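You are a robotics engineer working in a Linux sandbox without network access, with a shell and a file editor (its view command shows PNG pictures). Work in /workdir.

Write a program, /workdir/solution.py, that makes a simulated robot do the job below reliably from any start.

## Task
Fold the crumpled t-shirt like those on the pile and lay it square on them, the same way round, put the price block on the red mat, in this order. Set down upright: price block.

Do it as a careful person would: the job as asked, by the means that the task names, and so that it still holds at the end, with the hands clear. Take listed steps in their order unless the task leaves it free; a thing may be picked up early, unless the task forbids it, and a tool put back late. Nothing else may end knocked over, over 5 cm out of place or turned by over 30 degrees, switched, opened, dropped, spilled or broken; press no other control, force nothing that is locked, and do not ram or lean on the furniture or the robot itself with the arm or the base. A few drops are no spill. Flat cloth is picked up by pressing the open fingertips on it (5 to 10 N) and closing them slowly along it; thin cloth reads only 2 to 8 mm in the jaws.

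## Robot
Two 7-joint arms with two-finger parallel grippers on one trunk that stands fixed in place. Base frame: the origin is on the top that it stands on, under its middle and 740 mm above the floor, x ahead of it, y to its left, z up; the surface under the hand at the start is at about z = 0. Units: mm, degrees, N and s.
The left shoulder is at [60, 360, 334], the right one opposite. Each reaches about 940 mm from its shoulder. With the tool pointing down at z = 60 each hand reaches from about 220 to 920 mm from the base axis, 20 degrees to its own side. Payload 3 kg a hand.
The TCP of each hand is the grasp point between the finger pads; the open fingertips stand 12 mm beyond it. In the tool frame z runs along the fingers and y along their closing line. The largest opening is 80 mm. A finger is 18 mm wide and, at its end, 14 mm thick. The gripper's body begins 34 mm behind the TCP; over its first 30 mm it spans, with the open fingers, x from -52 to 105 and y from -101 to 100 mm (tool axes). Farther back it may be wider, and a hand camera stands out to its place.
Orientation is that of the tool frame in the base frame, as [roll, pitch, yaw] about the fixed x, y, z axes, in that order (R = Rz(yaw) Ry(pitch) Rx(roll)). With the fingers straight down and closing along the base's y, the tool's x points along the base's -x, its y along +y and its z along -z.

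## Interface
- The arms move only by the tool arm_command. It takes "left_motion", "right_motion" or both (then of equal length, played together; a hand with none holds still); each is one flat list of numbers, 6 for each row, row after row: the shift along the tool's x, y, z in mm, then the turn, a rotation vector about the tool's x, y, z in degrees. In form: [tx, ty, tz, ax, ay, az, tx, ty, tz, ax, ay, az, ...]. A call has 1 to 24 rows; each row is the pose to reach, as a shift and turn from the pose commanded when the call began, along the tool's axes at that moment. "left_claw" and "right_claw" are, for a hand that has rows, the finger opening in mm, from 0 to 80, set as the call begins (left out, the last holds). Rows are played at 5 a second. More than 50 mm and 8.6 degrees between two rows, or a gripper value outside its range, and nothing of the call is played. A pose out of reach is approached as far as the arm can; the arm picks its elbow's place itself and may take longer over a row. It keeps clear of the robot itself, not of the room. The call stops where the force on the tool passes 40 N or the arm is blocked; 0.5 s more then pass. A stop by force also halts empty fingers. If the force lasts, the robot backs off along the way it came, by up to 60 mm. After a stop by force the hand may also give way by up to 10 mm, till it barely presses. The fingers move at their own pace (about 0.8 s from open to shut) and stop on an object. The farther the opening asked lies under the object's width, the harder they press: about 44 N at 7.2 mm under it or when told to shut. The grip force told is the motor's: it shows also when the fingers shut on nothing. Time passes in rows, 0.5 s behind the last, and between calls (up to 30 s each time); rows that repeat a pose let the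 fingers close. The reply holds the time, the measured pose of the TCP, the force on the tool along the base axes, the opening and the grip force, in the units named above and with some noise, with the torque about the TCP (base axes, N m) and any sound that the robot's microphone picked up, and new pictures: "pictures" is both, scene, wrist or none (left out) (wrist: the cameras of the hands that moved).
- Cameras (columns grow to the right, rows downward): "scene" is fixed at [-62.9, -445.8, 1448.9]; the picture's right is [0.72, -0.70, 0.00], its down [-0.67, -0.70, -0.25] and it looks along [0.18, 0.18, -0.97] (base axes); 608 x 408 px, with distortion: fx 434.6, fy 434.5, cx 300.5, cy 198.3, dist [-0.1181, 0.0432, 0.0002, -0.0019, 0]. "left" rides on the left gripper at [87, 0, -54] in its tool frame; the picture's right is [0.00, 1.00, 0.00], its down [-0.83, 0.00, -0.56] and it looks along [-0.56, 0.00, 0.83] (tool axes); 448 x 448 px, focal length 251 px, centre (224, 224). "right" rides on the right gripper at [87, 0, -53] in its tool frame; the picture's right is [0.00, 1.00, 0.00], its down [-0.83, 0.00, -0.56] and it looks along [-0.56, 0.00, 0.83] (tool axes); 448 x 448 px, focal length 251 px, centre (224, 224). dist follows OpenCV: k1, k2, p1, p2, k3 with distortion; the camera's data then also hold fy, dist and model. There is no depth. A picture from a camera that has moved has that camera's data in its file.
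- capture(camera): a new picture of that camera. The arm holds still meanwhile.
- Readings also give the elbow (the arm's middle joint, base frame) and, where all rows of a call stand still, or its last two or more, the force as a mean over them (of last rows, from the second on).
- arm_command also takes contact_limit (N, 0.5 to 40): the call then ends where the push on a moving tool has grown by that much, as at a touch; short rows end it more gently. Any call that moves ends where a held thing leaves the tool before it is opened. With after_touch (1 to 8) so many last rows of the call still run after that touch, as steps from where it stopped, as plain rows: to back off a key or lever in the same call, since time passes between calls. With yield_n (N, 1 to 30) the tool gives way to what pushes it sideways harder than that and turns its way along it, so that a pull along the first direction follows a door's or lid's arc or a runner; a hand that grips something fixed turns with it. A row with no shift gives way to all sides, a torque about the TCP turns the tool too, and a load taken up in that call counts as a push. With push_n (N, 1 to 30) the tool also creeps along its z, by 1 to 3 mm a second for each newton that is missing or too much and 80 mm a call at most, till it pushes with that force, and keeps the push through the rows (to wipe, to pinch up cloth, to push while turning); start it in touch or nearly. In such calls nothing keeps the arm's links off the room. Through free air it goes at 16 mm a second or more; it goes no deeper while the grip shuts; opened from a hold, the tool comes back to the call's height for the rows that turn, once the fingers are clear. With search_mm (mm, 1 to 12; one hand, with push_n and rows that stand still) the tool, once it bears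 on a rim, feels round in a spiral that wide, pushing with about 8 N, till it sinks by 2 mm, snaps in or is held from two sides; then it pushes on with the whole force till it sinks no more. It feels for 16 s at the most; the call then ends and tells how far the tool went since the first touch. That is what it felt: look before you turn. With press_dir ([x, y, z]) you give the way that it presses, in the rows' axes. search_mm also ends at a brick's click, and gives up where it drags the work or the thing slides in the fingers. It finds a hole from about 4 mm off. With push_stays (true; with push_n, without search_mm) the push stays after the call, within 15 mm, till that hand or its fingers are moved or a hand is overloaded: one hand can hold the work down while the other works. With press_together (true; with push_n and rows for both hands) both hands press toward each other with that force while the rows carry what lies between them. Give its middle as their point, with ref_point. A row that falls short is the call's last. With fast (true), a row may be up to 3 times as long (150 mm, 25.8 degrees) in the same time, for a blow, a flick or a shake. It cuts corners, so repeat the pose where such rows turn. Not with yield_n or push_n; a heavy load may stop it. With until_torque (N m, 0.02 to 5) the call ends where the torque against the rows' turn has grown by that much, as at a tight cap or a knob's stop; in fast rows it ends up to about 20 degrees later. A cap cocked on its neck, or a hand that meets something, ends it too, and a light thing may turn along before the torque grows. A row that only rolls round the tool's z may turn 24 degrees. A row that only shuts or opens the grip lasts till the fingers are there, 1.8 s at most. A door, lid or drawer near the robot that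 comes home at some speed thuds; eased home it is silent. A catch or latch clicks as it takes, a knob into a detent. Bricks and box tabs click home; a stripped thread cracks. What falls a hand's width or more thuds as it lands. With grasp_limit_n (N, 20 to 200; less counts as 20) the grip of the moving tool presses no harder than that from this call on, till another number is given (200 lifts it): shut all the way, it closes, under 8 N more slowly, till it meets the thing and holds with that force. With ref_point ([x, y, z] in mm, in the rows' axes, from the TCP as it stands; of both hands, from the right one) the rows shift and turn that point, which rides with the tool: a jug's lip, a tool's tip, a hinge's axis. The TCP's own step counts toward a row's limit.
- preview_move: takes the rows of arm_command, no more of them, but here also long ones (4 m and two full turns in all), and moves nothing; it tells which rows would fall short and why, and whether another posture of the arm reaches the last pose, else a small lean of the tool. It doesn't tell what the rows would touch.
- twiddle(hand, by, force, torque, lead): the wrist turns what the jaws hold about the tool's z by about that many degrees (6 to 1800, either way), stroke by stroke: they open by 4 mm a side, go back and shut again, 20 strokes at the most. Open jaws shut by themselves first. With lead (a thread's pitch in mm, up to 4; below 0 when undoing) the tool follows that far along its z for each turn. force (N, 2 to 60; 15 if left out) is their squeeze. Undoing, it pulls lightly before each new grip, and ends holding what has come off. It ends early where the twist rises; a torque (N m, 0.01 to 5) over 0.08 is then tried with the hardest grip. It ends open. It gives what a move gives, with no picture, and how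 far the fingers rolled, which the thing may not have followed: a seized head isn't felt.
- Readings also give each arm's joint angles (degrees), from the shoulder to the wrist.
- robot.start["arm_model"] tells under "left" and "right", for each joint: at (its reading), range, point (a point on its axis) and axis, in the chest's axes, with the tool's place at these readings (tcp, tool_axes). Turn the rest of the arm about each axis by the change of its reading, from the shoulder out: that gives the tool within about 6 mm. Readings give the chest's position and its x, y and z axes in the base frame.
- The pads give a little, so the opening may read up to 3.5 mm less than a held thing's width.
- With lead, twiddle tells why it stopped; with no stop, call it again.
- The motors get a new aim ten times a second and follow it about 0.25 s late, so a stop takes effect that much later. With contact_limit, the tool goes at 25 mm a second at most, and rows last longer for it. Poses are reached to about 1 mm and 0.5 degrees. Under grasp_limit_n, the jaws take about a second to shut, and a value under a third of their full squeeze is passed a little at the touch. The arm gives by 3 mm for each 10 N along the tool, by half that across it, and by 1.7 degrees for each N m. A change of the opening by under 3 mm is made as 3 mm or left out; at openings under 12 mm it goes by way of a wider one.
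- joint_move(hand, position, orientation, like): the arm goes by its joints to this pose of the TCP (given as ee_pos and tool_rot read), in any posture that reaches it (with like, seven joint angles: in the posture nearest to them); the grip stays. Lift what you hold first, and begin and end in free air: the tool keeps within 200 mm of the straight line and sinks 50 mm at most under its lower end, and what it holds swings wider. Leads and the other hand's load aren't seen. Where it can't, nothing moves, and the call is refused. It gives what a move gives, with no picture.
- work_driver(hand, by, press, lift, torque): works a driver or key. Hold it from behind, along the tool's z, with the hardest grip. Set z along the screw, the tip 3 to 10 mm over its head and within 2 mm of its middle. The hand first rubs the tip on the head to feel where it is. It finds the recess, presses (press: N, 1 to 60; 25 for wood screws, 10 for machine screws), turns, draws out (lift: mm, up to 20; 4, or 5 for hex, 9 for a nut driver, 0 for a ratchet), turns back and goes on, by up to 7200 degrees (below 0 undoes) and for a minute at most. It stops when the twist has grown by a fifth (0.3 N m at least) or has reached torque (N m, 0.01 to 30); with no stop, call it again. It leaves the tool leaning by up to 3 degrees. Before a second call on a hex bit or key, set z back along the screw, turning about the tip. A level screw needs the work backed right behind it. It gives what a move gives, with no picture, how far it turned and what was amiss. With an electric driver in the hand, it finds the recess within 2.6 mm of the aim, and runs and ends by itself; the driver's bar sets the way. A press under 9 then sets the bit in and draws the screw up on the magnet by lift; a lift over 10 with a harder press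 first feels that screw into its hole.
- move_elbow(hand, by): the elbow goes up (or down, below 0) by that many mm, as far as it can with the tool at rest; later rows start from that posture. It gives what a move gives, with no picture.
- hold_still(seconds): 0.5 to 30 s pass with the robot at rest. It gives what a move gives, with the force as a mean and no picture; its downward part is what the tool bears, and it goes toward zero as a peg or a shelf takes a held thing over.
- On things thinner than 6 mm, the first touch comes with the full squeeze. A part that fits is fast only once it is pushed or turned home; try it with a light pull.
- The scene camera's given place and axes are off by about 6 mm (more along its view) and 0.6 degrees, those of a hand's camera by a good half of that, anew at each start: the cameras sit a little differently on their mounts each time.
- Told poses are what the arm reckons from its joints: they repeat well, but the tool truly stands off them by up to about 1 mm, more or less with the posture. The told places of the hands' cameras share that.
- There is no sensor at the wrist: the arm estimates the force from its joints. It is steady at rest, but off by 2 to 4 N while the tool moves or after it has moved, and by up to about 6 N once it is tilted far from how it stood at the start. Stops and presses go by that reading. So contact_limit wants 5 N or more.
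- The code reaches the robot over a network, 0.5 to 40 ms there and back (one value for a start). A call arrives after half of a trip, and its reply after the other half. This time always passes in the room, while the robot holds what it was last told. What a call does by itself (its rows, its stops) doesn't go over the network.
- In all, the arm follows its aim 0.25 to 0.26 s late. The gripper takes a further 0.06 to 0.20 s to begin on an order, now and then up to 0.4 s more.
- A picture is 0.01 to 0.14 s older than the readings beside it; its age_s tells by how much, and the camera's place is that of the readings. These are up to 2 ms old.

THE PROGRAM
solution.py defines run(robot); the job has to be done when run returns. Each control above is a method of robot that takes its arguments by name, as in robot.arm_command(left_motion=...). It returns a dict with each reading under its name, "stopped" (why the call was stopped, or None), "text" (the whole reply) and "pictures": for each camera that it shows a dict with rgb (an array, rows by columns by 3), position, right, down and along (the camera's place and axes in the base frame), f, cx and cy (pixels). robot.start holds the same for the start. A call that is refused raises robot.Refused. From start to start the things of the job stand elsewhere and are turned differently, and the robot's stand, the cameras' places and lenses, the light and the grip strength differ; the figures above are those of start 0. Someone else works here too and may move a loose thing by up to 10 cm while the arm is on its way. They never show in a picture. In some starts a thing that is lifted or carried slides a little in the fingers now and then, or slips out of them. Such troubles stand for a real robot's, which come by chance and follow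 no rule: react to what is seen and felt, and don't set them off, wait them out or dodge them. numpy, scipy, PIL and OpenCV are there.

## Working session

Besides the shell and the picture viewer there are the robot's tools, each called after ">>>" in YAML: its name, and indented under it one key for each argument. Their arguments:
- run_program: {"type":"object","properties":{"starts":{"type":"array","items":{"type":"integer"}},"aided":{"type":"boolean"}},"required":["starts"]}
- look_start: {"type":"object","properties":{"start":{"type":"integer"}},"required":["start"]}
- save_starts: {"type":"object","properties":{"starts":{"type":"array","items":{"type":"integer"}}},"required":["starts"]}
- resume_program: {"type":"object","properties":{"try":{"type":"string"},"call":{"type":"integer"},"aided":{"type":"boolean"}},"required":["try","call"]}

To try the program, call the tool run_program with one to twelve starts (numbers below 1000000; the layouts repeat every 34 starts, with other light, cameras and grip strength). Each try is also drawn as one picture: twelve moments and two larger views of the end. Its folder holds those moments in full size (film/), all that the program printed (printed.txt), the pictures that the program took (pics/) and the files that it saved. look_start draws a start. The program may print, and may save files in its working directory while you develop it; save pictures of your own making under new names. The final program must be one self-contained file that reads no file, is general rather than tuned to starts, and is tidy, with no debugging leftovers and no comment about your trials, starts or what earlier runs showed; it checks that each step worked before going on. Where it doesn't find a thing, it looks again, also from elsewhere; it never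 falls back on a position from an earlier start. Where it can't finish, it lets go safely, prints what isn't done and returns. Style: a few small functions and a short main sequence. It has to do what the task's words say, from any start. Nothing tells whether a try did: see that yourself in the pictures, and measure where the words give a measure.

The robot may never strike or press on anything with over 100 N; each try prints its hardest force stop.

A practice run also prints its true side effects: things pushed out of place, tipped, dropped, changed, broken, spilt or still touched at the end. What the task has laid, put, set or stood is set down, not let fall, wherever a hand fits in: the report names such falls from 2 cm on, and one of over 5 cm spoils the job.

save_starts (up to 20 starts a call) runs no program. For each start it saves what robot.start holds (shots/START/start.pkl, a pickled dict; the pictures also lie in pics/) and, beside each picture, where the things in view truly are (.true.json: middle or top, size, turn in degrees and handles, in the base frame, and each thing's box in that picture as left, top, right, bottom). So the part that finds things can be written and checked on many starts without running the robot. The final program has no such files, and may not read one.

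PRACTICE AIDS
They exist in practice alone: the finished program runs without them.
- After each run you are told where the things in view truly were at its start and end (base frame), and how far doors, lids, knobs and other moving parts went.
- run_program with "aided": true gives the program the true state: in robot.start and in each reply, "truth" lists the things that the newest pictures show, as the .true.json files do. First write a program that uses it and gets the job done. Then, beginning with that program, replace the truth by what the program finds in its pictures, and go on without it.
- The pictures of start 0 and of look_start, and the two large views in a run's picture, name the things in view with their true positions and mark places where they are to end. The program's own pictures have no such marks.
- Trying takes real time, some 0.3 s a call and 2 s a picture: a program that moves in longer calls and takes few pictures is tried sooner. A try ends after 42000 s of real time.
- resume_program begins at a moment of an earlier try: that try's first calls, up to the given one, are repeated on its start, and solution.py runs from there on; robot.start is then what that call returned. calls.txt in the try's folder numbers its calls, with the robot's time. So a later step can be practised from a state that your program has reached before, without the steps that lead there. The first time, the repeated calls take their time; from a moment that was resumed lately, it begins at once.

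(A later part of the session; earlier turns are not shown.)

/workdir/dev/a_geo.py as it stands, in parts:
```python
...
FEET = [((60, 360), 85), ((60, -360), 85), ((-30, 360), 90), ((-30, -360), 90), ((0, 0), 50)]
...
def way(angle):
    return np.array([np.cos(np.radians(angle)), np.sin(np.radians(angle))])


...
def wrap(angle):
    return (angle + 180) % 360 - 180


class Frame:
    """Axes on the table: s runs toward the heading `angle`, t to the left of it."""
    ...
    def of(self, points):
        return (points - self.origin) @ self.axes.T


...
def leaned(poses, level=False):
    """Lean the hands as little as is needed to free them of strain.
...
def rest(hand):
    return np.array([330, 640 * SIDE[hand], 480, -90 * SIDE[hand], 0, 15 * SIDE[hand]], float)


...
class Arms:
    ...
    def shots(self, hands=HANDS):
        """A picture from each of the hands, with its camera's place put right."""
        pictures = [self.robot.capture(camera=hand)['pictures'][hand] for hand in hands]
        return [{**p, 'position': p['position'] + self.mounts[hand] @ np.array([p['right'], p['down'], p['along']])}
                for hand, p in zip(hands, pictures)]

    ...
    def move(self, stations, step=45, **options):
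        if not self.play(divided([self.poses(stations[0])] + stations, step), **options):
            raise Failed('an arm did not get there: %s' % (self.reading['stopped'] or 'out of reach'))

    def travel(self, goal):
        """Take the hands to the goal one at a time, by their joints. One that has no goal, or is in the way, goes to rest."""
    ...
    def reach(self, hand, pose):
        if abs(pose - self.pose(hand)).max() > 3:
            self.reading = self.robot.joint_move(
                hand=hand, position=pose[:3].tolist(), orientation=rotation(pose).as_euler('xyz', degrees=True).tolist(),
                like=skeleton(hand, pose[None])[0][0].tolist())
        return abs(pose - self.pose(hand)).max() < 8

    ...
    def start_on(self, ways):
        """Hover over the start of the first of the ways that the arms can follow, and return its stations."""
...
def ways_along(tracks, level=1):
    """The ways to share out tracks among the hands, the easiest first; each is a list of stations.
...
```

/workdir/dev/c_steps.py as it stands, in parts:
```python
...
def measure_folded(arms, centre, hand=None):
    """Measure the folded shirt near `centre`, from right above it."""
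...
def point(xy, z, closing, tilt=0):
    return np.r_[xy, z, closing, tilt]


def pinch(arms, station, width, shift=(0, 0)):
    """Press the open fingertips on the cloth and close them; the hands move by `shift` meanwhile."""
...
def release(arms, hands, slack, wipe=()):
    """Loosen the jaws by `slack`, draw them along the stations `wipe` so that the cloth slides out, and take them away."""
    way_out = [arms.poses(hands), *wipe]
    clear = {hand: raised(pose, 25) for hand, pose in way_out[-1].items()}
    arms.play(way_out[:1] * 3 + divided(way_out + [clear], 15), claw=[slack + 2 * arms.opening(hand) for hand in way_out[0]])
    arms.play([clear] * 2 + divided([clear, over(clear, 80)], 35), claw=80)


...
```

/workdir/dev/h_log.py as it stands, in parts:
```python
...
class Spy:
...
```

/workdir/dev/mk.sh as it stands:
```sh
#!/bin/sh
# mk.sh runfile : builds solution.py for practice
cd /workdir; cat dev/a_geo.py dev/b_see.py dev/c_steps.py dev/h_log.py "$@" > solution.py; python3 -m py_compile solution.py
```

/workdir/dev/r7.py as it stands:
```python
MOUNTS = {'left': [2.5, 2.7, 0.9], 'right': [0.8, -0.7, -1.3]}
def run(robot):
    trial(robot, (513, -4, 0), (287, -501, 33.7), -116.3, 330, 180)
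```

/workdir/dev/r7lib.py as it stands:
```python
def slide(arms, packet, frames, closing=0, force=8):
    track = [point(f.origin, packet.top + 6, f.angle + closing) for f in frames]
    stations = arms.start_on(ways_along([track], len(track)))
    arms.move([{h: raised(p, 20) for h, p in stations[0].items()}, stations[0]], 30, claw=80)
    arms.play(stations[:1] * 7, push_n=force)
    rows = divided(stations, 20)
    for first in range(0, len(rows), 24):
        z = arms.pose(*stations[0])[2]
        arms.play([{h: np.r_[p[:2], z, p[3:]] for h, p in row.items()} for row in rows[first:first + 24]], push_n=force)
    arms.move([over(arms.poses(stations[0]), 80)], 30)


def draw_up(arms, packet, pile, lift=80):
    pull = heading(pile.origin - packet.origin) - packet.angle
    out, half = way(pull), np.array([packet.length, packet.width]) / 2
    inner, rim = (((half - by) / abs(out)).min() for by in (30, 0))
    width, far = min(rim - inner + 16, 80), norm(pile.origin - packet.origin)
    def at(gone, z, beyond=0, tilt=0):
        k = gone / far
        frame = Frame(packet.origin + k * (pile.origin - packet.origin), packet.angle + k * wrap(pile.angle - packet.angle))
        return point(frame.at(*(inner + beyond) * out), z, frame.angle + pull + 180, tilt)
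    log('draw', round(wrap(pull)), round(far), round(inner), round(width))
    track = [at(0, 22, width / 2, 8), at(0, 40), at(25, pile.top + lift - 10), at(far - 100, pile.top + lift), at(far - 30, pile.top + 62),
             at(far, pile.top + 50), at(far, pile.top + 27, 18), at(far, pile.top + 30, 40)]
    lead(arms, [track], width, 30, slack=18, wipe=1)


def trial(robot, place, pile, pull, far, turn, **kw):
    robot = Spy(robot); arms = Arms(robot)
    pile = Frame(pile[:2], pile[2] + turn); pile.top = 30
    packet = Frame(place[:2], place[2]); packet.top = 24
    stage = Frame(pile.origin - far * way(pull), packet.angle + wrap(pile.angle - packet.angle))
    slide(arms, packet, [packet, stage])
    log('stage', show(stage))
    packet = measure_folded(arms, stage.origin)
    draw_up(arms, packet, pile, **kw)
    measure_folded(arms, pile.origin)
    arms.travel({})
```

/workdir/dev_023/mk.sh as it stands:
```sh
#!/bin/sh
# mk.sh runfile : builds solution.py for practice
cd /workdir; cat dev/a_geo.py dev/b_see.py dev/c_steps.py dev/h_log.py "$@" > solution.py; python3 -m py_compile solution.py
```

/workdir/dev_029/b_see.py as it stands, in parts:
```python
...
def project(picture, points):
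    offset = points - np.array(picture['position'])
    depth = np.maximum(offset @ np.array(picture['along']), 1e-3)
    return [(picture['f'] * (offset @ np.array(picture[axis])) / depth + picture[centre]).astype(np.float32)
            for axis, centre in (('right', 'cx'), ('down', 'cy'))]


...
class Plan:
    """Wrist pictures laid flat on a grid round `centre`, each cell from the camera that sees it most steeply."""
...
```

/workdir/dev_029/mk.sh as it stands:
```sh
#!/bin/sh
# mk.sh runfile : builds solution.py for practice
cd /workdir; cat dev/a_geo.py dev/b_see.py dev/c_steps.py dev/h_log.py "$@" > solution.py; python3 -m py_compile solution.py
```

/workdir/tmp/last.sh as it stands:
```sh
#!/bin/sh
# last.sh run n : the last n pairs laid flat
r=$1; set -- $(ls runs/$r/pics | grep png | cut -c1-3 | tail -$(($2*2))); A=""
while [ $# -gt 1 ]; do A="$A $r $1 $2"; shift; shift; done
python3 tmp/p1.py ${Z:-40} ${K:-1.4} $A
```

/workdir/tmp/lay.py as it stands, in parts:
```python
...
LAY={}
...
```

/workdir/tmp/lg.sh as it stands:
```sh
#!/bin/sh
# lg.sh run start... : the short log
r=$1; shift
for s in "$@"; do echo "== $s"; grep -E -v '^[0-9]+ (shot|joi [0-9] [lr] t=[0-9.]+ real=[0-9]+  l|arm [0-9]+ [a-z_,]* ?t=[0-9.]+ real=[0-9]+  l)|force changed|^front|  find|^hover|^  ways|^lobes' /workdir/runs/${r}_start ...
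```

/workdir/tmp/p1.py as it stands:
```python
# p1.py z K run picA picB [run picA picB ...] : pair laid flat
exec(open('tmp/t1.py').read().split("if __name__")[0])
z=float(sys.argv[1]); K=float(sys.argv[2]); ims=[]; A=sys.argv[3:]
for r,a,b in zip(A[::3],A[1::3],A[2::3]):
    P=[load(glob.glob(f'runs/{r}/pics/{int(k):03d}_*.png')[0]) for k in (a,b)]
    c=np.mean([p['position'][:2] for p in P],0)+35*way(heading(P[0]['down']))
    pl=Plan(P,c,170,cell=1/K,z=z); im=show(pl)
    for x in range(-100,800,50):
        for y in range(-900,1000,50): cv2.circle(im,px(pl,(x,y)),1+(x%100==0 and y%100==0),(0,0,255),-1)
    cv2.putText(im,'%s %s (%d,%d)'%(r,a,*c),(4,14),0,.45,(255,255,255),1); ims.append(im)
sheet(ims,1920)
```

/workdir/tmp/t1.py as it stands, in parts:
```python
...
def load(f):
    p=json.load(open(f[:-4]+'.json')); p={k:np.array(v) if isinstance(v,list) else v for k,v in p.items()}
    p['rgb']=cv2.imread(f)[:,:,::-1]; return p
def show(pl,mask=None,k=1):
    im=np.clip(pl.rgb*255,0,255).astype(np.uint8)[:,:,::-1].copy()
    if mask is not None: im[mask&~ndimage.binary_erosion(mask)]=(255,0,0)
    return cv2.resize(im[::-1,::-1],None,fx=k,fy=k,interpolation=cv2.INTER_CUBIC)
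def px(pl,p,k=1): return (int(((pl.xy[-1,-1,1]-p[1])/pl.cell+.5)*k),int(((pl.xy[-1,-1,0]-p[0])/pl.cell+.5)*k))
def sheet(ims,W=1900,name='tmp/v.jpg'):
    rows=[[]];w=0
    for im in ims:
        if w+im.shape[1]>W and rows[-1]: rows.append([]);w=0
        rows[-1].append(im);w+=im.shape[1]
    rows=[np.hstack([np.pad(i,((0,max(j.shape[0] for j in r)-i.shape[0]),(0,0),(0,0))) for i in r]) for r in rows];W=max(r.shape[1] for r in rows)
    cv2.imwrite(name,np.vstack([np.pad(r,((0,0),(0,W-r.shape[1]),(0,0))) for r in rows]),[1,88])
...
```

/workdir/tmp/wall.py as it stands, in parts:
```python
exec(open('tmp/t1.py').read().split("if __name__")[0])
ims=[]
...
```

>>> resume_program:
  try: "031_start1"
  call: 109
  aided: true

```text
start 1: the program crashed; ended at 231 s after 15 calls; force stops 0; side effects: shop shirt is still touched; picture: runs/034_start1/film.png
truly, at the start (base frame, mm): yellow t-shirt middle [180.0, -62.0, 28.0], its own corners (two of the hem, then the upper outer ends) [[119.0, -39.0, 2.0], [141.0, -129.0, 2.0], [169.0, -158.0, 1.0], [143.0, 23.0, 1.0]], the middle of its top edge [278.0, -90.0, 2.0], 20% lying open; price block middle [25.0, -738.0, 17.0], turned -172.0 degrees; red mat top [25.0, -575.0, 3.0], turned -90.0 degrees
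truly, at the end (base frame, mm): yellow t-shirt middle [449.0, -209.0, 13.0], its own corners (two of the hem, then the upper outer ends) [[420.0, -300.0, 9.0], [367.0, -235.0, 9.0], [379.0, -162.0, 19.0], [492.0, -261.0, 9.0]], the middle of its top edge [368.0, -293.0, 2.0], 29% lying open; price block middle [25.0, -738.0, 17.0], turned -172.0 degrees; red mat top [25.0, -575.0, 3.0], turned -90.0 degrees; folded yellow t-shirt middle [294.0, -490.0, 31.0], turned -56.0 degrees
Traceback (most recent call last):
  File "solution.py", line 975, in run
    trial(robot, (513, -4, 0), (287, -501, 33.7), -116.3, 330, 180)
    ~~~~~^^^^^^^^^^^^^^^^^^^^^^^^^^^^^^^^^^^^^^^^^^^^^^^^^^^^^^^^^^
  File "solution.py", line 970, in trial
    draw_up(arms, packet, pile, **kw)
    ~~~~~~~^^^^^^^^^^^^^^^^^^^^^^^^^^
  File "solution.py", line 959, in draw_up
    lead(arms, [track], width, 30, slack=18, wipe=1)
    ~~~~^^^^^^^^^^^^^^^^^^^^^^^^^^^^^^^^^^^^^^^^^^^^
  File "solution.py", line 561, in lead
    pinch(arms, stations[0], width, way(tracks[0][0][3]) * width / 2)
    ~~~~~^^^^^^^^^^^^^^^^^^^^^^^^^^^^^^^^^^^^^^^^^^^^^^^^^^^^^^^^^^^^
  File "solution.py", line 541, in pinch
    check_hold(arms, hands)
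    ~~~~~~~~~~^^^^^^^^^^^^^
  File "solution.py", line 546, in check_hold
    raise Failed('the cloth is not in the jaws')
<run_path>.Failed: the cloth is not in the jaws
```

```bash
cd /workdir; r=$(ls runs | tail -1); sh tmp/lg.sh $(echo $r | cut -c1-3) 1; sh tmp/last.sh $r 2
```

```text
== 1
stage [ 433. -205.] -146.3
folded [ 440. -217.] -135.0 231x198 top 24
draw 17 323 89 47
```

View /workdir/tmp/v.jpg

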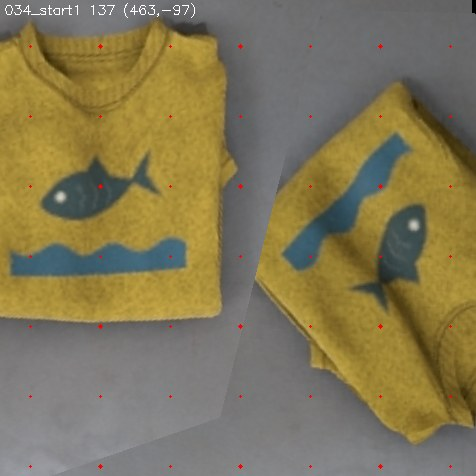

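```bash
cd /workdir; cut -c1-200 runs/034_start1/log.txt | sed 's/l(330 640 480)[^r]*//' ; python3 -c "
import cv2
im=cv2.imread('runs/034_start1/film.png'); cv2.imwrite('tmp/v.jpg',im[200:])"
```

```text
  ways [(('r', (90,)), 12, 0), (('l', (-90,)), 12, 0), (('l', (90,)), 75, 24)]
1 joi 0 r t=206.7 real=8  r(513 -4 130) F2 o79.9 j21,1,121,0
3 arm 4  t=208.1 real=17  r(514 -4 31) F3 o79.9 j34,1,119,-1
4 arm 7 push_n t=210.0 real=53  r(513 -4 23) F3 o79.9 j35,1,119,-2
5 arm 20 push_n t=214.5 real=203  r(434 -205 17) F8 o79.9 j24,-17,149,43
6 arm 3  t=215.6 real=247  r(434 -205 95) F1 o79.9 j8,-40,154,17
stage [ 433. -205.] -146.3
7 joi 0 r t=217.8 real=257  r(466 -246 330) F1 o79.9 j-12,-3,130,3
8 shot right [([[419, -300, 10], [367, -235, 9], [379, -162, 19], [492, -261, 9]], [367.0, -293.0, 2.0], 0.29, 38.0)]
9 joi 0 r t=219.5 real=263  r(468 -167 330) F3 o79.9 j-7,1,125,6
10 shot right [([[419, -300, 10], [367, -235, 9], [379, -162, 19], [492, -261, 9]], [367.0, -293.0, 2.0], 0.29, 38.0)]
folded [ 440. -217.] -135.0 231x198 top 24
draw 17 323 89 47
  ways [(('r', (90,)), 30, 8), (('r', (-90,)), 30, 8), (('l', (90,)), 105, 74)]
11 joi 0 r t=225.5 real=288  r(386 -317 123) F2 o79.9 j-9,-15,166,19
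13 arm 5  t=228.2 real=322  r(387 -315 22) F2 o46.9 j20,32,159,69
14 arm 5 push_n t=229.8 real=363  r(385 -315 18) F5 o46.9 j24,38,158,70
15 arm 4  t=231.1 real=416  r(397 -294 18) F1 o0.0 j22,31,156,69
```

View /workdir/tmp/v.jpg

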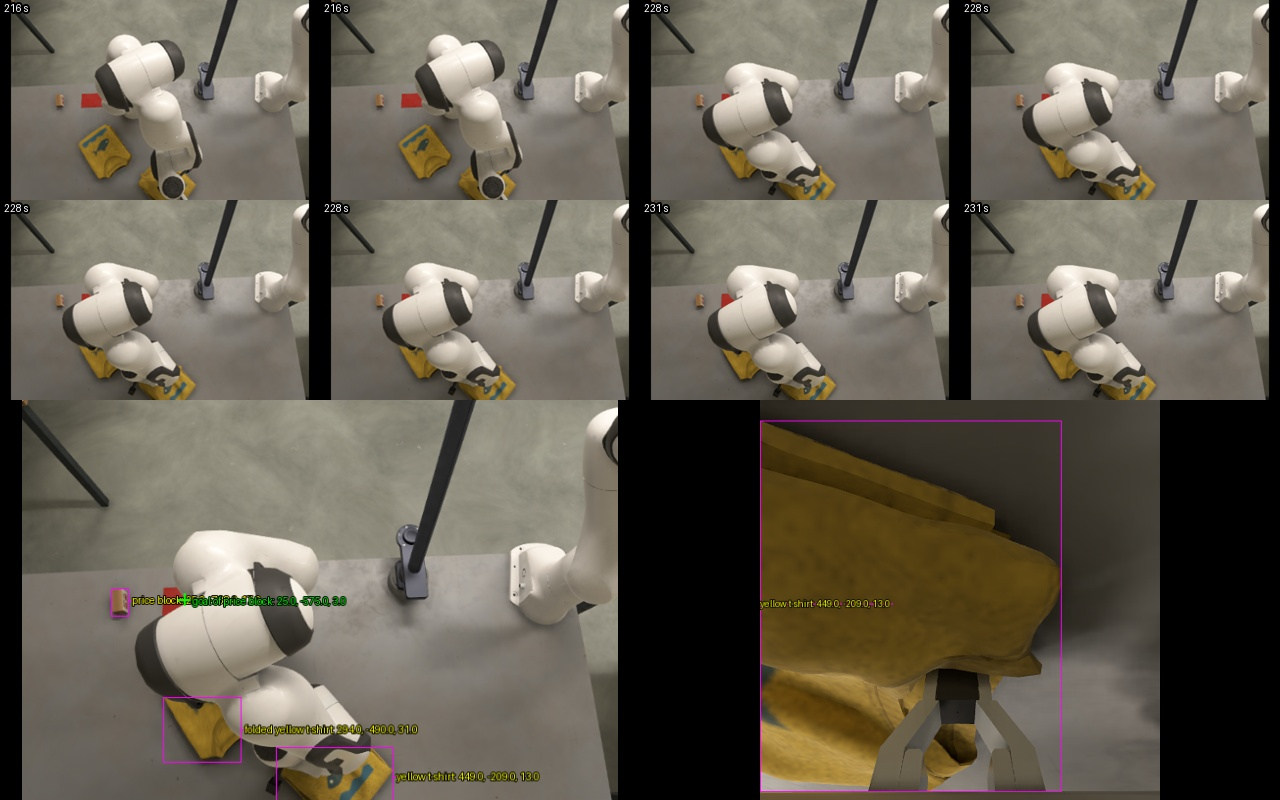

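```bash
cd /workdir; python3 - <<'E'
s=open('dev/r7lib.py').read()
s=s.replace("at(far, pile.top + 50), at(far, pile.top + 27, 18), at(far, pile.top + 30, 40)]","at(far - 8, pile.top + 52), at(far - 8, pile.top + 36, 14), at(far - 8, pile.top + 38, 34)]")
s=s.replace("for by in (30, 0))","for by in (34, 0))")
s=s.replace("    measure_folded(arms, pile.origin)\n    arms.travel({})","""    measure_folded(arms, pile.origin)
    if turn:
        pile.top = 66
        slide(arms, pile, [pile, Frame(pile.origin, pile.angle - turn)], turn + 90 * 0)
        measure_folded(arms, pile.origin)
    arms.travel({})""")
open('dev/r7lib.py','w').write(s)
E
sed -i 's/-116.3, 330, 180/-136.3, 300, -80/' dev/r7.py; sh dev/mk.sh dev/r7lib.py dev/r7.py; cat > tmp/last.sh <<'E'
#!/bin/sh
# last.sh n : the last n overhead pairs of the newest run laid flat
cd /workdir; r=$(ls runs | tail -1); n=$1; sh tmp/lg.sh $(echo $r | sed 's/_start/ /')
set -- $(ls runs/$r/pics | grep png | cut -c1-3 | tail -$(($n*2))); A=""
while [ $# -gt 1 ]; do A="$A $r $1 $2"; shift; shift; done
python3 tmp/p1.py ${Z:-40} ${K:-1.4} $A
E
```

```text
(no output)
```

>>> resume_program:
  try: "031_start1"
  call: 109
  aided: true

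```text
start 1: the program ran to its end; ended at 257 s after 33 calls; force stops 0; side effects: none; picture: runs/035_start1/film.png
truly, at the start (base frame, mm): yellow t-shirt middle [180.0, -62.0, 28.0], its own corners (two of the hem, then the upper outer ends) [[119.0, -39.0, 2.0], [141.0, -129.0, 2.0], [169.0, -158.0, 1.0], [143.0, 23.0, 1.0]], the middle of its top edge [278.0, -90.0, 2.0], 20% lying open; price block middle [25.0, -738.0, 17.0], turned -172.0 degrees; red mat top [25.0, -575.0, 3.0], turned -90.0 degrees
truly, at the end (base frame, mm): yellow t-shirt middle [254.0, -477.0, 50.0], its own corners (two of the hem, then the upper outer ends) [[350.0, -474.0, 52.0], [309.0, -546.0, 51.0], [227.0, -566.0, 55.0], [292.0, -411.0, 51.0]], the middle of its top edge [343.0, -521.0, 61.0], 26% lying open; price block middle [25.0, -738.0, 17.0], turned -172.0 degrees; red mat top [25.0, -575.0, 3.0], turned -90.0 degrees
```

```bash
cd /workdir; sh tmp/last.sh 3; tail -14 runs/$(ls runs | tail -1)/log.txt | cut -c1-170 | sed 's/l(330 640 480)[^r]*//'
```

```text
== 1
stage [ 504. -294.] -46.3
folded [ 514. -283.] -40.8 227x202 top 24
draw -95 315 67 50
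folded [ 279. -494.] -41.7 218x232 top 62
folded [ 273. -489.] -41.2 238x234 top 58
22 shot right [([[373, -495, 51], [308, -554, 51], [224, -559, 54], [332, -423, 51]], [365.0, -551.0, 43.0], 0.29, 78.0)]
folded [ 279. -494.] -41.7 218x232 top 62
  ways [(('r', (90,)), 38, 4), (('l', (90,)), 91, 74), (('l', (-90,)), 91, 74)]
23 joi 0 r t=241.7 real=316  r(287 -502 172) F4 o79.9 j-21,-1,165,1
25 arm 4  t=243.0 real=324  r(286 -501 72) F3 o79.9 j0,-1,167,2
26 arm 7 push_n t=244.9 real=358  r(286 -500 67) F6 o79.9 j0,-1,167,2
27 arm 12 push_n t=247.8 real=420  r(286 -501 64) F3 o79.5 j5,3,163,-50
28 arm 3  t=249.1 real=436  r(285 -500 144) F2 o79.9 j-11,4,165,-37
29 joi 0 r t=250.8 real=439  r(281 -553 330) F2 o79.9 j-35,-1,150,0
30 shot right [([[350, -474, 52], [309, -546, 51], [227, -566, 55], [292, -411, 51]], [343.0, -521.0, 61.0], 0.26, 78.0)]
31 joi 0 r t=252.0 real=441  r(339 -498 330) F2 o79.9 j-32,-3,148,3
32 shot right [([[350, -474, 52], [309, -546, 51], [227, -566, 55], [292, -411, 51]], [343.0, -521.0, 61.0], 0.26, 78.0)]
folded [ 273. -489.] -41.2 238x234 top 58
33 joi 0 r t=257.1 real=450  r(330 -640 480) F2 o79.9 j-37,4,135,-8
```

View /workdir/tmp/v.jpg

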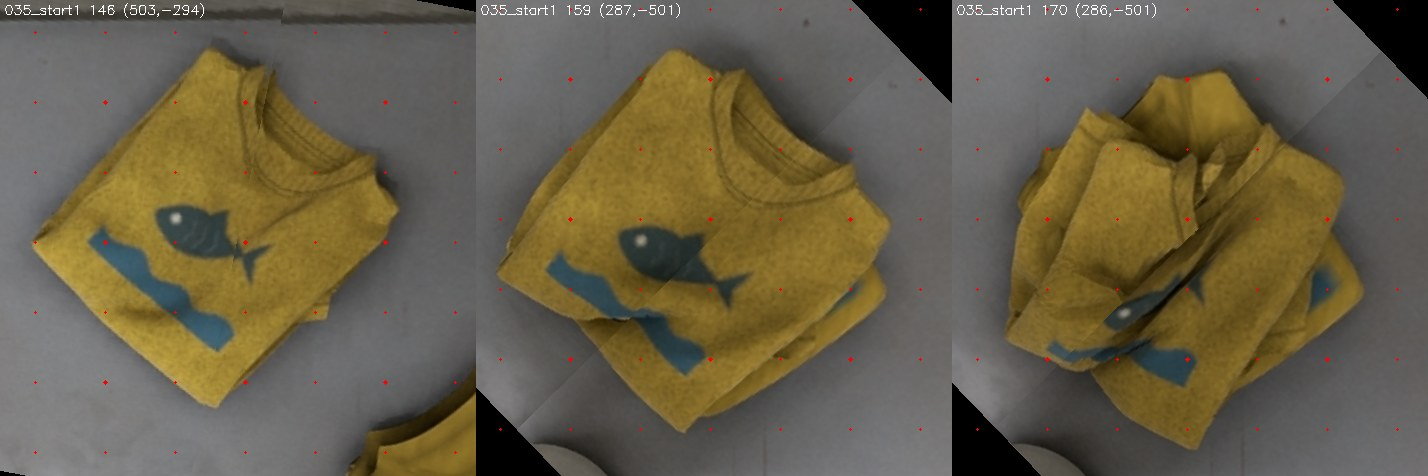

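```bash
cd /workdir; cat > tmp/rays.py <<'E'
exec(open('dev/a_geo.py').read()); exec(open('tmp/lay.py').read().split("if __name__")[0])
half=np.array([114,95])
def gap(f,p): return norm(np.maximum(abs(f.of(np.array(p,float)))-half,0),axis=-1)-np.maximum(0,(half-abs(f.of(np.array(p,float)))).min())
for n,L in sorted(LAY.items(),key=lambda x:x[1]['kind']):
    if 'pile' not in L: continue
    P=Frame(L['pile'][:2],L['pile'][2]); out=[]
    for phi in range(-180,180,15):
        o=way(phi); far=((2*half+55)/np.maximum(abs(o),1e-6)).min()
        fr=[Frame(P.at(*-d*o),P.angle) for d in np.linspace(30,far,12)]
        foot=min(gap(f,c)-r for f in fr for c,r in FEET); blk=min(gap(f,L['block'][:2])-33 for f in fr)
        S=fr[-1]; xs=[S.at(*half*[a,b])[0] for a in (1,-1) for b in (1,-1)]
        inner=abs(S.origin[1])<abs(P.origin[1])+60 or L['kind']=='C'
        ok=max(xs)<L['front']+5 if L['kind']=='A' else S.origin[0]<L['front']-20
        if foot>-30 and blk>-10 and ok and inner and S.origin[0]>150: out.append('%d(f%d b%d e%d)'%(phi,min(foot,99),min(blk,99),L['front']-S.origin[0]) if L['kind']=='B' else '%d(%d)'%(phi,min(foot,blk,99)))
    print(n,L['kind'],tuple(int(x) for x in L['pile']),*out)
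E
python3 tmp/rays.py
```

```text
0 A (298, -498, 2) -135(56) -120(49) -105(42) -90(31)
1 A (287, -502, 33) -180(66) -165(58) -150(42) -135(17) -120(-13)
3 A (314, -512, -18) -120(99) -105(97) -90(89) -75(43) -60(-12)
4 A (250, -614, 22) -180(99) -165(99) -150(81) -135(41) -120(-7) 165(99)
6 A (248, -493, 5) -180(21) -165(16) -150(10) -135(4) -120(-3) -105(-11) -90(-23) 165(24)
8 A (279, -558, 20) -180(89) -165(81) -150(70) -135(49) -120(19) -105(-18)
13 A (331, -551, 29) -150(99) -135(80) -120(42) -105(-3)
14 A (352, -546, -16) -105(99) -90(99) -75(75) -60(7)
15 A (274, -512, 13) -180(50) -165(44) -150(37) -135(29) -120(17) -105(0) -90(-24)
16 A (235, -560, -2) -180(54) -165(47) -150(40) -135(33) -120(23) -105(6) -90(-17)
18 A (199, -587, -32) -150(65) -135(60) -120(54) -105(46) -90(39) -75(-20)
19 A (349, -563, -19) -105(61) -90(56) -75(51) -60(13)
22 A (275, -487, -33) -120(65) -105(58) -90(50) -75(24) -60(-9)
29 A (283, -537, 21) -165(69) -150(60) -135(42) -120(16) -105(-16)
30 A (276, -559, 8) -180(64) -165(68) -150(67) -135(60) -120(43) -105(18) -90(-12)
2 B (61, 572, 167) -15(f-17 b99 e151) 0(f26 b99 e134) 15(f34 b59 e117)
5 B (158, 601, -157) -90(f-14 b99 e215) -75(f5 b99 e154) -60(f20 b73 e85)
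7 B (145, 568, 162) -30(f-20 b76 e107) -15(f14 b68 e80) 0(f44 b53 e56)
17 B (177, 593, 148) -30(f-10 b99 e139) -15(f38 b99 e93) 0(f79 b99 e53)
20 B (43, 563, 172) -15(f-25 b21 e60) 0(f18 b-4 e49)
21 B (185, 596, -174) -75(f-18 b50 e244) -60(f8 b30 e168) -45(f29 b7 e65)
24 B (148, 555, 178) -30(f-12 b97 e43) -15(f6 b77 e40) 0(f17 b49 e38)
27 B (127, 640, -169) -60(f3 b99 e106)
28 B (170, 565, 156) -30(f-13 b99 e107) -15(f22 b99 e72) 0(f52 b99 e41)
31 B (68, 590, -167) -30(f-1 b47 e89) -15(f24 b-2 e109)
32 B (186, 603, -158) -90(f8 b99 e191) -75(f27 b79 e130) -60(f37 b52 e60)
33 B (204, 548, -159) -90(f2 b73 e227) -75(f10 b67 e165) -60(f17 b60 e95) -15(f33 b30 e23)
9 C (227, 90, 157) -75(28) -60(40) -45(48) -30(55) -15(62) 0(68) 105(-7)
12 C (273, 151, 173) -105(22) -90(84) -75(89) -60(92) -45(94) 105(-27)
```

```bash
cd /workdir; cat > tmp/foot.py <<'E'
exec(open('tmp/t1.py').read().split("if __name__")[0])
ims=[]
c=np.array([90.,400])
fs=[f for r in ('031_start2','031_start7','031_start24','028_start20') for f in sorted(glob.glob(f'runs/{r}/pics/*_left.png'))]
best=[]
for f in fs:
    p=load(f); u,v=project(p,np.array([[60,430,0.],[130,380,0]]))
    if (u>20).all() and (u<430).all() and (v>10).all() and (v<280).all(): best.append((norm(p['position'][:2]-[130,480]),f))
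best.sort(); seen=set()
for d,f in best:
    if f.split('/')[1] in seen: continue
    seen.add(f.split('/')[1]); p=load(f); pl=Plan([p],c+[0,60],200,cell=.9,z=2); im=show(pl)
    for cc,r in FEET[:3:2]: cv2.circle(im,px(pl,cc),int(r/.9),(0,0,255),1)
    cv2.putText(im,f[5:16]+str(p['position'].round()),(4,14),0,.45,(255,255,255),1); ims.append(im)
sheet(ims)
E
python3 tmp/foot.py
```

```text
(no output)
```

View /workdir/tmp/v.jpg

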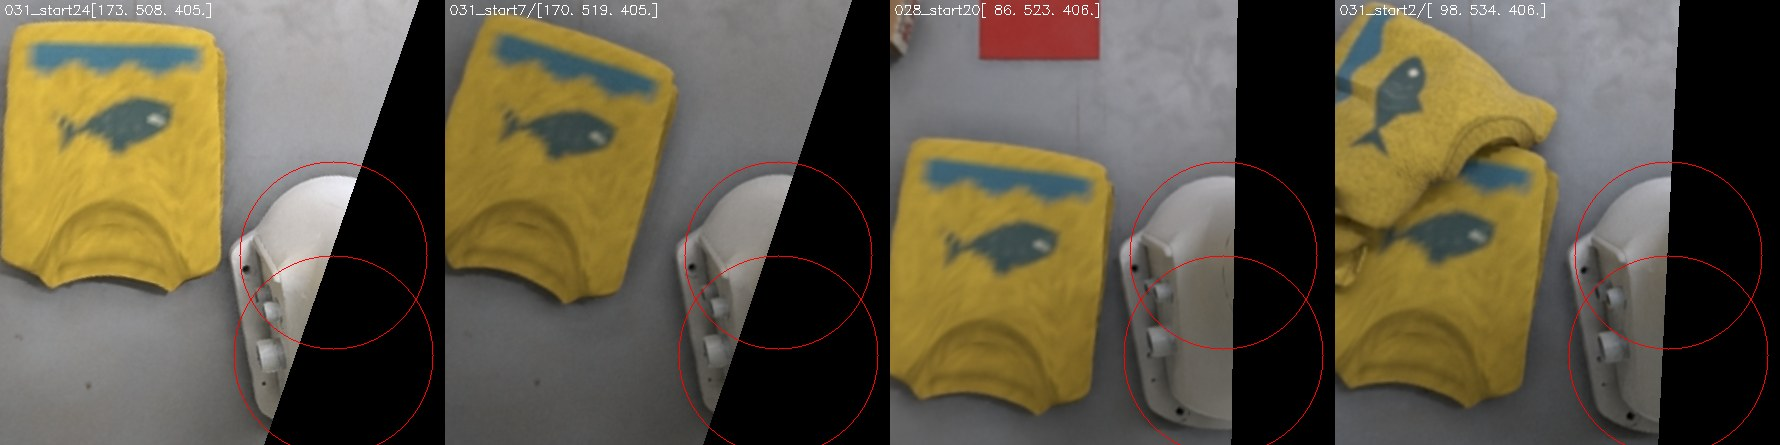

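```bash
cd /workdir; python3 - <<'E'
s=open('dev/r7lib.py').read()
s=s.replace("def draw_up(arms, packet, pile, lift=80):","def draw_up(arms, packet, pile, lift=80, depth=34, tilt=8):")
s=s.replace("for by in (34, 0))","for by in (depth, 0))").replace("at(0, 22, width / 2, 8)","at(0, 22, width / 2, tilt)")
i=s.index("    if turn:"); j=s.index("    arms.travel({})",i)
s=s[:i]+s[j:]
open('dev/r7lib.py','w').write(s)
E
sed -i 's/-136.3, 300, -80/-131, 310, -160, depth=66, tilt=3/' dev/r7.py; sh dev/mk.sh dev/r7lib.py dev/r7.py
```

```text
(no output)
```

>>> resume_program:
  try: "031_start1"
  call: 109
  aided: true

```text
start 1: the program ran to its end; ended at 253 s after 23 calls; force stops 0; side effects: none; picture: runs/036_start1/film.png
truly, at the start (base frame, mm): yellow t-shirt middle [180.0, -62.0, 28.0], its own corners (two of the hem, then the upper outer ends) [[119.0, -39.0, 2.0], [141.0, -129.0, 2.0], [169.0, -158.0, 1.0], [143.0, 23.0, 1.0]], the middle of its top edge [278.0, -90.0, 2.0], 20% lying open; price block middle [25.0, -738.0, 17.0], turned -172.0 degrees; red mat top [25.0, -575.0, 3.0], turned -90.0 degrees
truly, at the end (base frame, mm): yellow t-shirt middle [287.0, -465.0, 50.0], its own corners (two of the hem, then the upper outer ends) [[300.0, -556.0, 55.0], [220.0, -516.0, 58.0], [213.0, -445.0, 46.0], [337.0, -491.0, 46.0]], the middle of its top edge [238.0, -567.0, 46.0], 24% lying open; price block middle [25.0, -738.0, 17.0], turned -172.0 degrees; red mat top [25.0, -575.0, 3.0], turned -90.0 degrees
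```

```bash
cd /workdir; sh tmp/last.sh 2; tail -12 runs/$(ls runs | tail -1)/log.txt | cut -c1-170 | sed 's/l(330 640 480)[^r]*//'
```

```text
== 1
stage [ 490. -267.] -126.3
folded [ 498. -276.] -118.5 232x198 top 24
draw -15 309 52 80
folded [ 264. -519.] -37.5 203x319 top 57
13 arm 5  t=226.8 real=130  r(436 -343 22) F2 o79.9 j19,4,157,24
14 arm 5 push_n t=228.3 real=146  r(436 -342 16) F3 o79.9 j20,5,157,24
15 arm 6  t=230.5 real=179  r(464 -313 18) F8 o5.6 j22,1,152,23
16 arm 16  t=234.3 real=240  r(240 -536 65) F4 o5.6 j1,-47,167,-8
17 arm 7  t=241.0 real=349  r(225 -550 92) F1 o29.4 j-8,-49,167,-12
18 arm 5  t=242.5 real=359  r(226 -550 173) F2 o79.9 j-29,-42,165,-22
19 joi 0 r t=247.1 real=365  r(282 -554 330) F1 o79.9 j-35,-1,150,0
20 shot right [([[300, -556, 55], [220, -516, 58], [213, -445, 46], [337, -491, 46]], [238.0, -567.0, 46.0], 0.24, 79.0)]
21 joi 0 r t=248.3 real=367  r(339 -498 330) F2 o79.9 j-32,-3,148,3
22 shot right [([[300, -556, 55], [220, -516, 58], [213, -445, 46], [337, -491, 46]], [238.0, -567.0, 46.0], 0.24, 79.0)]
folded [ 264. -519.] -37.5 203x319 top 57
23 joi 0 r t=253.3 real=375  r(330 -640 480) F1 o79.9 j-37,0,135,-11
```

View /workdir/tmp/v.jpg

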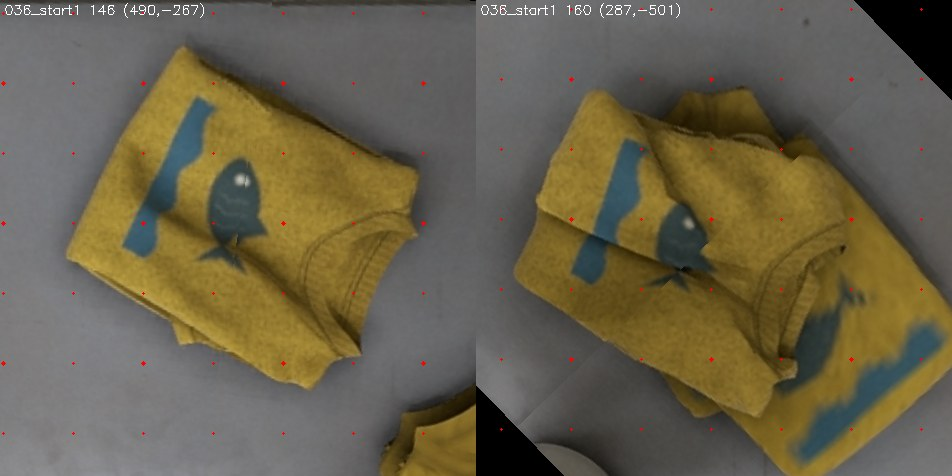

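```bash
cd /workdir; cat > dev/r8.py <<'E'
MOUNTS = {'left': [2.5, 2.7, 0.9], 'right': [0.8, -0.7, -1.3]}
def run(robot):
    robot = Spy(robot); arms = Arms(robot)
    pile = Frame((287, -501), 33.7); packet = Frame((513, -4), 0)
    g = -114 + 34
    up = [point(packet.at(s), z, packet.angle, tilt) for s, z, tilt in ((g - 26, 22, 8), (g, 40, 0), (g + 25, 110, 10), (g + 80, 190, 10), (g + 110, 270, 0))]
    down = [point(pile.at(s), z, pile.angle, tilt) for s, z, tilt in ((135, 280, 0), (135, 235, 0), (85, 205, 10), (10, 150, 10), (-55, 100, 5), (g + 6, 72, 0), (g - 8, 66, 0), (g - 28, 68, 0))]
    stations = arms.start_on(ways_along([up + down]))
    pinch(arms, stations[0], 52, 26 * way(packet.angle))
    arms.move(stations[1:5], 25)
    robot.capture(camera='scene')
    arms.reach('left', leaned({'left': np.r_[480, 300, 230, -90, 0, -35]})['left']); arms.shots(['left'])
    arms.reach('left', rest('left'))
    arms.move(stations[5:7], 30)
    robot.capture(camera='scene')
    arms.move(stations[7:-1], 25)
    release(arms, stations[0], 18, stations[-1:])
    measure_folded(arms, pile.origin)
    arms.travel({})
E
sh dev/mk.sh dev/r8.py
```

```text
(no output)
```

>>> resume_program:
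  try: "031_start1"
  call: 109
  aided: true

```text
start 1: the program ran to its end; ended at 242 s after 20 calls; force stops 0; side effects: none; picture: runs/037_start1/film.png
truly, at the start (base frame, mm): yellow t-shirt middle [180.0, -62.0, 28.0], its own corners (two of the hem, then the upper outer ends) [[119.0, -39.0, 2.0], [141.0, -129.0, 2.0], [169.0, -158.0, 1.0], [143.0, 23.0, 1.0]], the middle of its top edge [278.0, -90.0, 2.0], 20% lying open; price block middle [25.0, -738.0, 17.0], turned -172.0 degrees; red mat top [25.0, -575.0, 3.0], turned -90.0 degrees
truly, at the end (base frame, mm): yellow t-shirt middle [298.0, -481.0, 60.0], its own corners (two of the hem, then the upper outer ends) [[337.0, -468.0, 43.0], [355.0, -480.0, 59.0], [428.0, -499.0, 38.0], [318.0, -370.0, 24.0]], the middle of its top edge [355.0, -440.0, 43.0], 28% lying open; price block middle [25.0, -738.0, 17.0], turned -172.0 degrees; red mat top [25.0, -575.0, 3.0], turned -90.0 degrees
```

```bash
cd /workdir; sh tmp/last.sh 1; r=runs/$(ls runs | tail -1); python3 - $r <<'E'
import cv2,glob,sys,numpy as np
fs=sorted(glob.glob(sys.argv[1]+'/pics/*.png'))[-5:-2]
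ims=[cv2.imread(f) for f in fs]+[cv2.imread('tmp/v.jpg')]
cv2.imwrite('tmp/v.jpg',np.hstack([cv2.resize(i,(int(i.shape[1]*420/i.shape[0]),420)) for i in ims]))
E
```

```text
== 1
folded [ 284. -484.] 38.9 235x234 top 63
```

View /workdir/tmp/v.jpg

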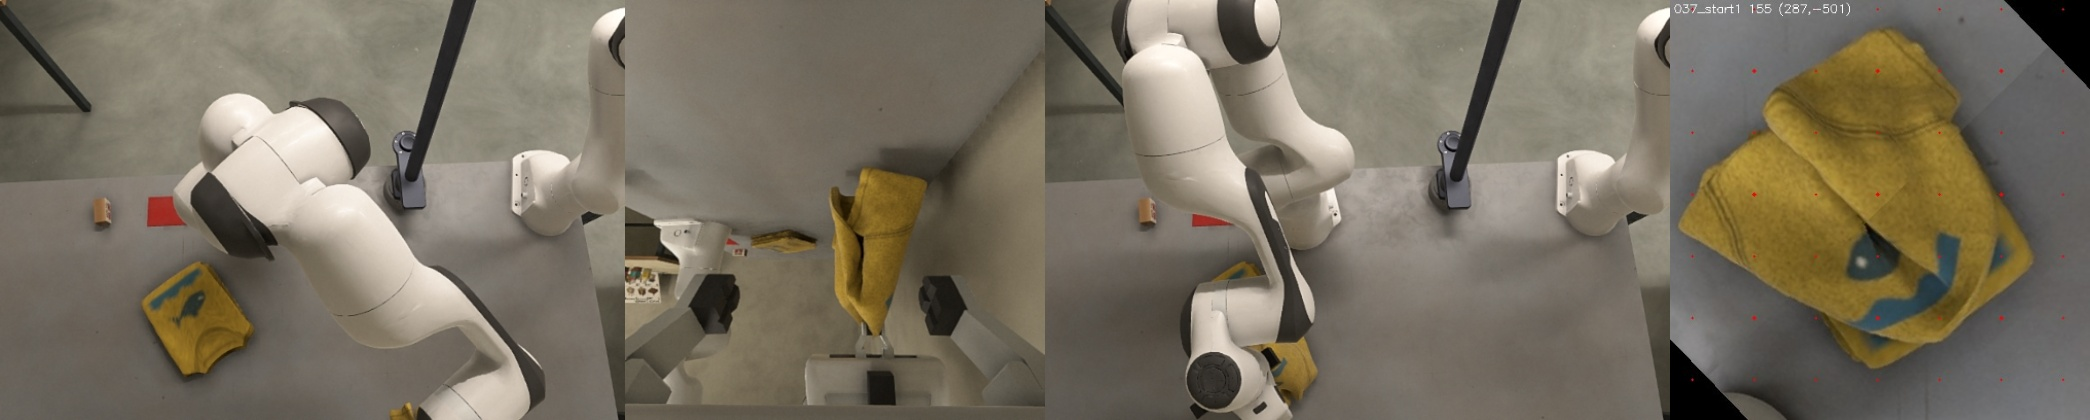

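```bash
cd /workdir; python3 - <<'E'
s=open('dev/r7lib.py').read()
s=s.replace("    inner, rim = (((half - by) / abs(out)).min() for by in (depth, 0))","    inner, rim = (((half - by) / abs(out)).min() for by in ((depth, 34), (12 * (out[0] > 0), 0)))")
s=s.replace("packet.top + 6","packet.top - 1").replace("stations[:1] * 7","stations[:1] * 8").replace("force=8","force=10")
s=s.replace("""    packet = measure_folded(arms, stage.origin)
""","""    packet = measure_folded(arms, stage.origin)
    if abs(wrap(packet.angle - stage.angle)) > 4:
        slide(arms, packet, [packet, Frame(stage.origin, packet.angle + 1.15 * wrap(stage.angle - packet.angle))])
        packet = measure_folded(arms, stage.origin)
""")
open('dev/r7lib.py','w').write(s)
E
sed -i 's/-131, 310, -160, depth=66, tilt=3/-106, 350, 180, depth=54, tilt=8/' dev/r7.py; sh dev/mk.sh dev/r7lib.py dev/r7.py
```

```text
(no output)
```

>>> resume_program:
  try: "031_start1"
  call: 109
  aided: true

```text
start 1: the program ran to its end; ended at 253 s after 23 calls; force stops 0; side effects: none; picture: runs/038_start1/film.png
truly, at the start (base frame, mm): yellow t-shirt middle [180.0, -62.0, 28.0], its own corners (two of the hem, then the upper outer ends) [[119.0, -39.0, 2.0], [141.0, -129.0, 2.0], [169.0, -158.0, 1.0], [143.0, 23.0, 1.0]], the middle of its top edge [278.0, -90.0, 2.0], 20% lying open; price block middle [25.0, -738.0, 17.0], turned -172.0 degrees; red mat top [25.0, -575.0, 3.0], turned -90.0 degrees
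truly, at the end (base frame, mm): yellow t-shirt middle [287.0, -471.0, 51.0], its own corners (two of the hem, then the upper outer ends) [[248.0, -575.0, 47.0], [199.0, -452.0, 39.0], [232.0, -389.0, 25.0], [321.0, -536.0, 55.0]], the middle of its top edge [203.0, -557.0, 43.0], 31% lying open; price block middle [25.0, -738.0, 17.0], turned -172.0 degrees; red mat top [25.0, -575.0, 3.0], turned -90.0 degrees
```

```bash
cd /workdir; sh tmp/last.sh 2; grep ' arm ' runs/$(ls runs | tail -1)/log.txt | cut -c1-170 | sed 's/l(330 640 480)[^r]*//'
```

```text
== 1
stage [ 383. -165.] -146.3
folded [ 384. -168.] -143.6 232x198 top 24
draw 37 347 78 69
folded [ 278. -485.] -143.0 241x218 top 58
3 arm 4  t=208.2 real=17  r(513 -5 23) F4 o79.9 j35,0,119,-1
4 arm 8 push_n t=210.4 real=51  r(513 -3 17) F10 o79.9 j36,1,119,-1
5 arm 20 push_n t=214.9 real=135  r(385 -164 17) F12 o79.9 j22,-14,153,47
6 arm 3  t=216.0 real=149  r(383 -165 94) F0 o79.9 j4,-46,160,11
13 arm 5  t=228.8 real=179  r(352 -276 22) F4 o69.0 j14,3,161,61
14 arm 5 push_n t=230.3 real=205  r(352 -275 20) F7 o69.0 j15,4,161,62
15 arm 5  t=232.4 real=239  r(362 -241 20) F10 o5.0 j16,5,158,61
16 arm 18  t=236.9 real=327  r(259 -581 66) F6 o4.6 j9,-72,166,-11
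17 arm 7  t=239.2 real=377  r(253 -599 93) F0 o27.1 j12,-102,167,-15
18 arm 5  t=240.9 real=390  r(253 -599 173) F3 o79.9 j29,-129,166,4
```

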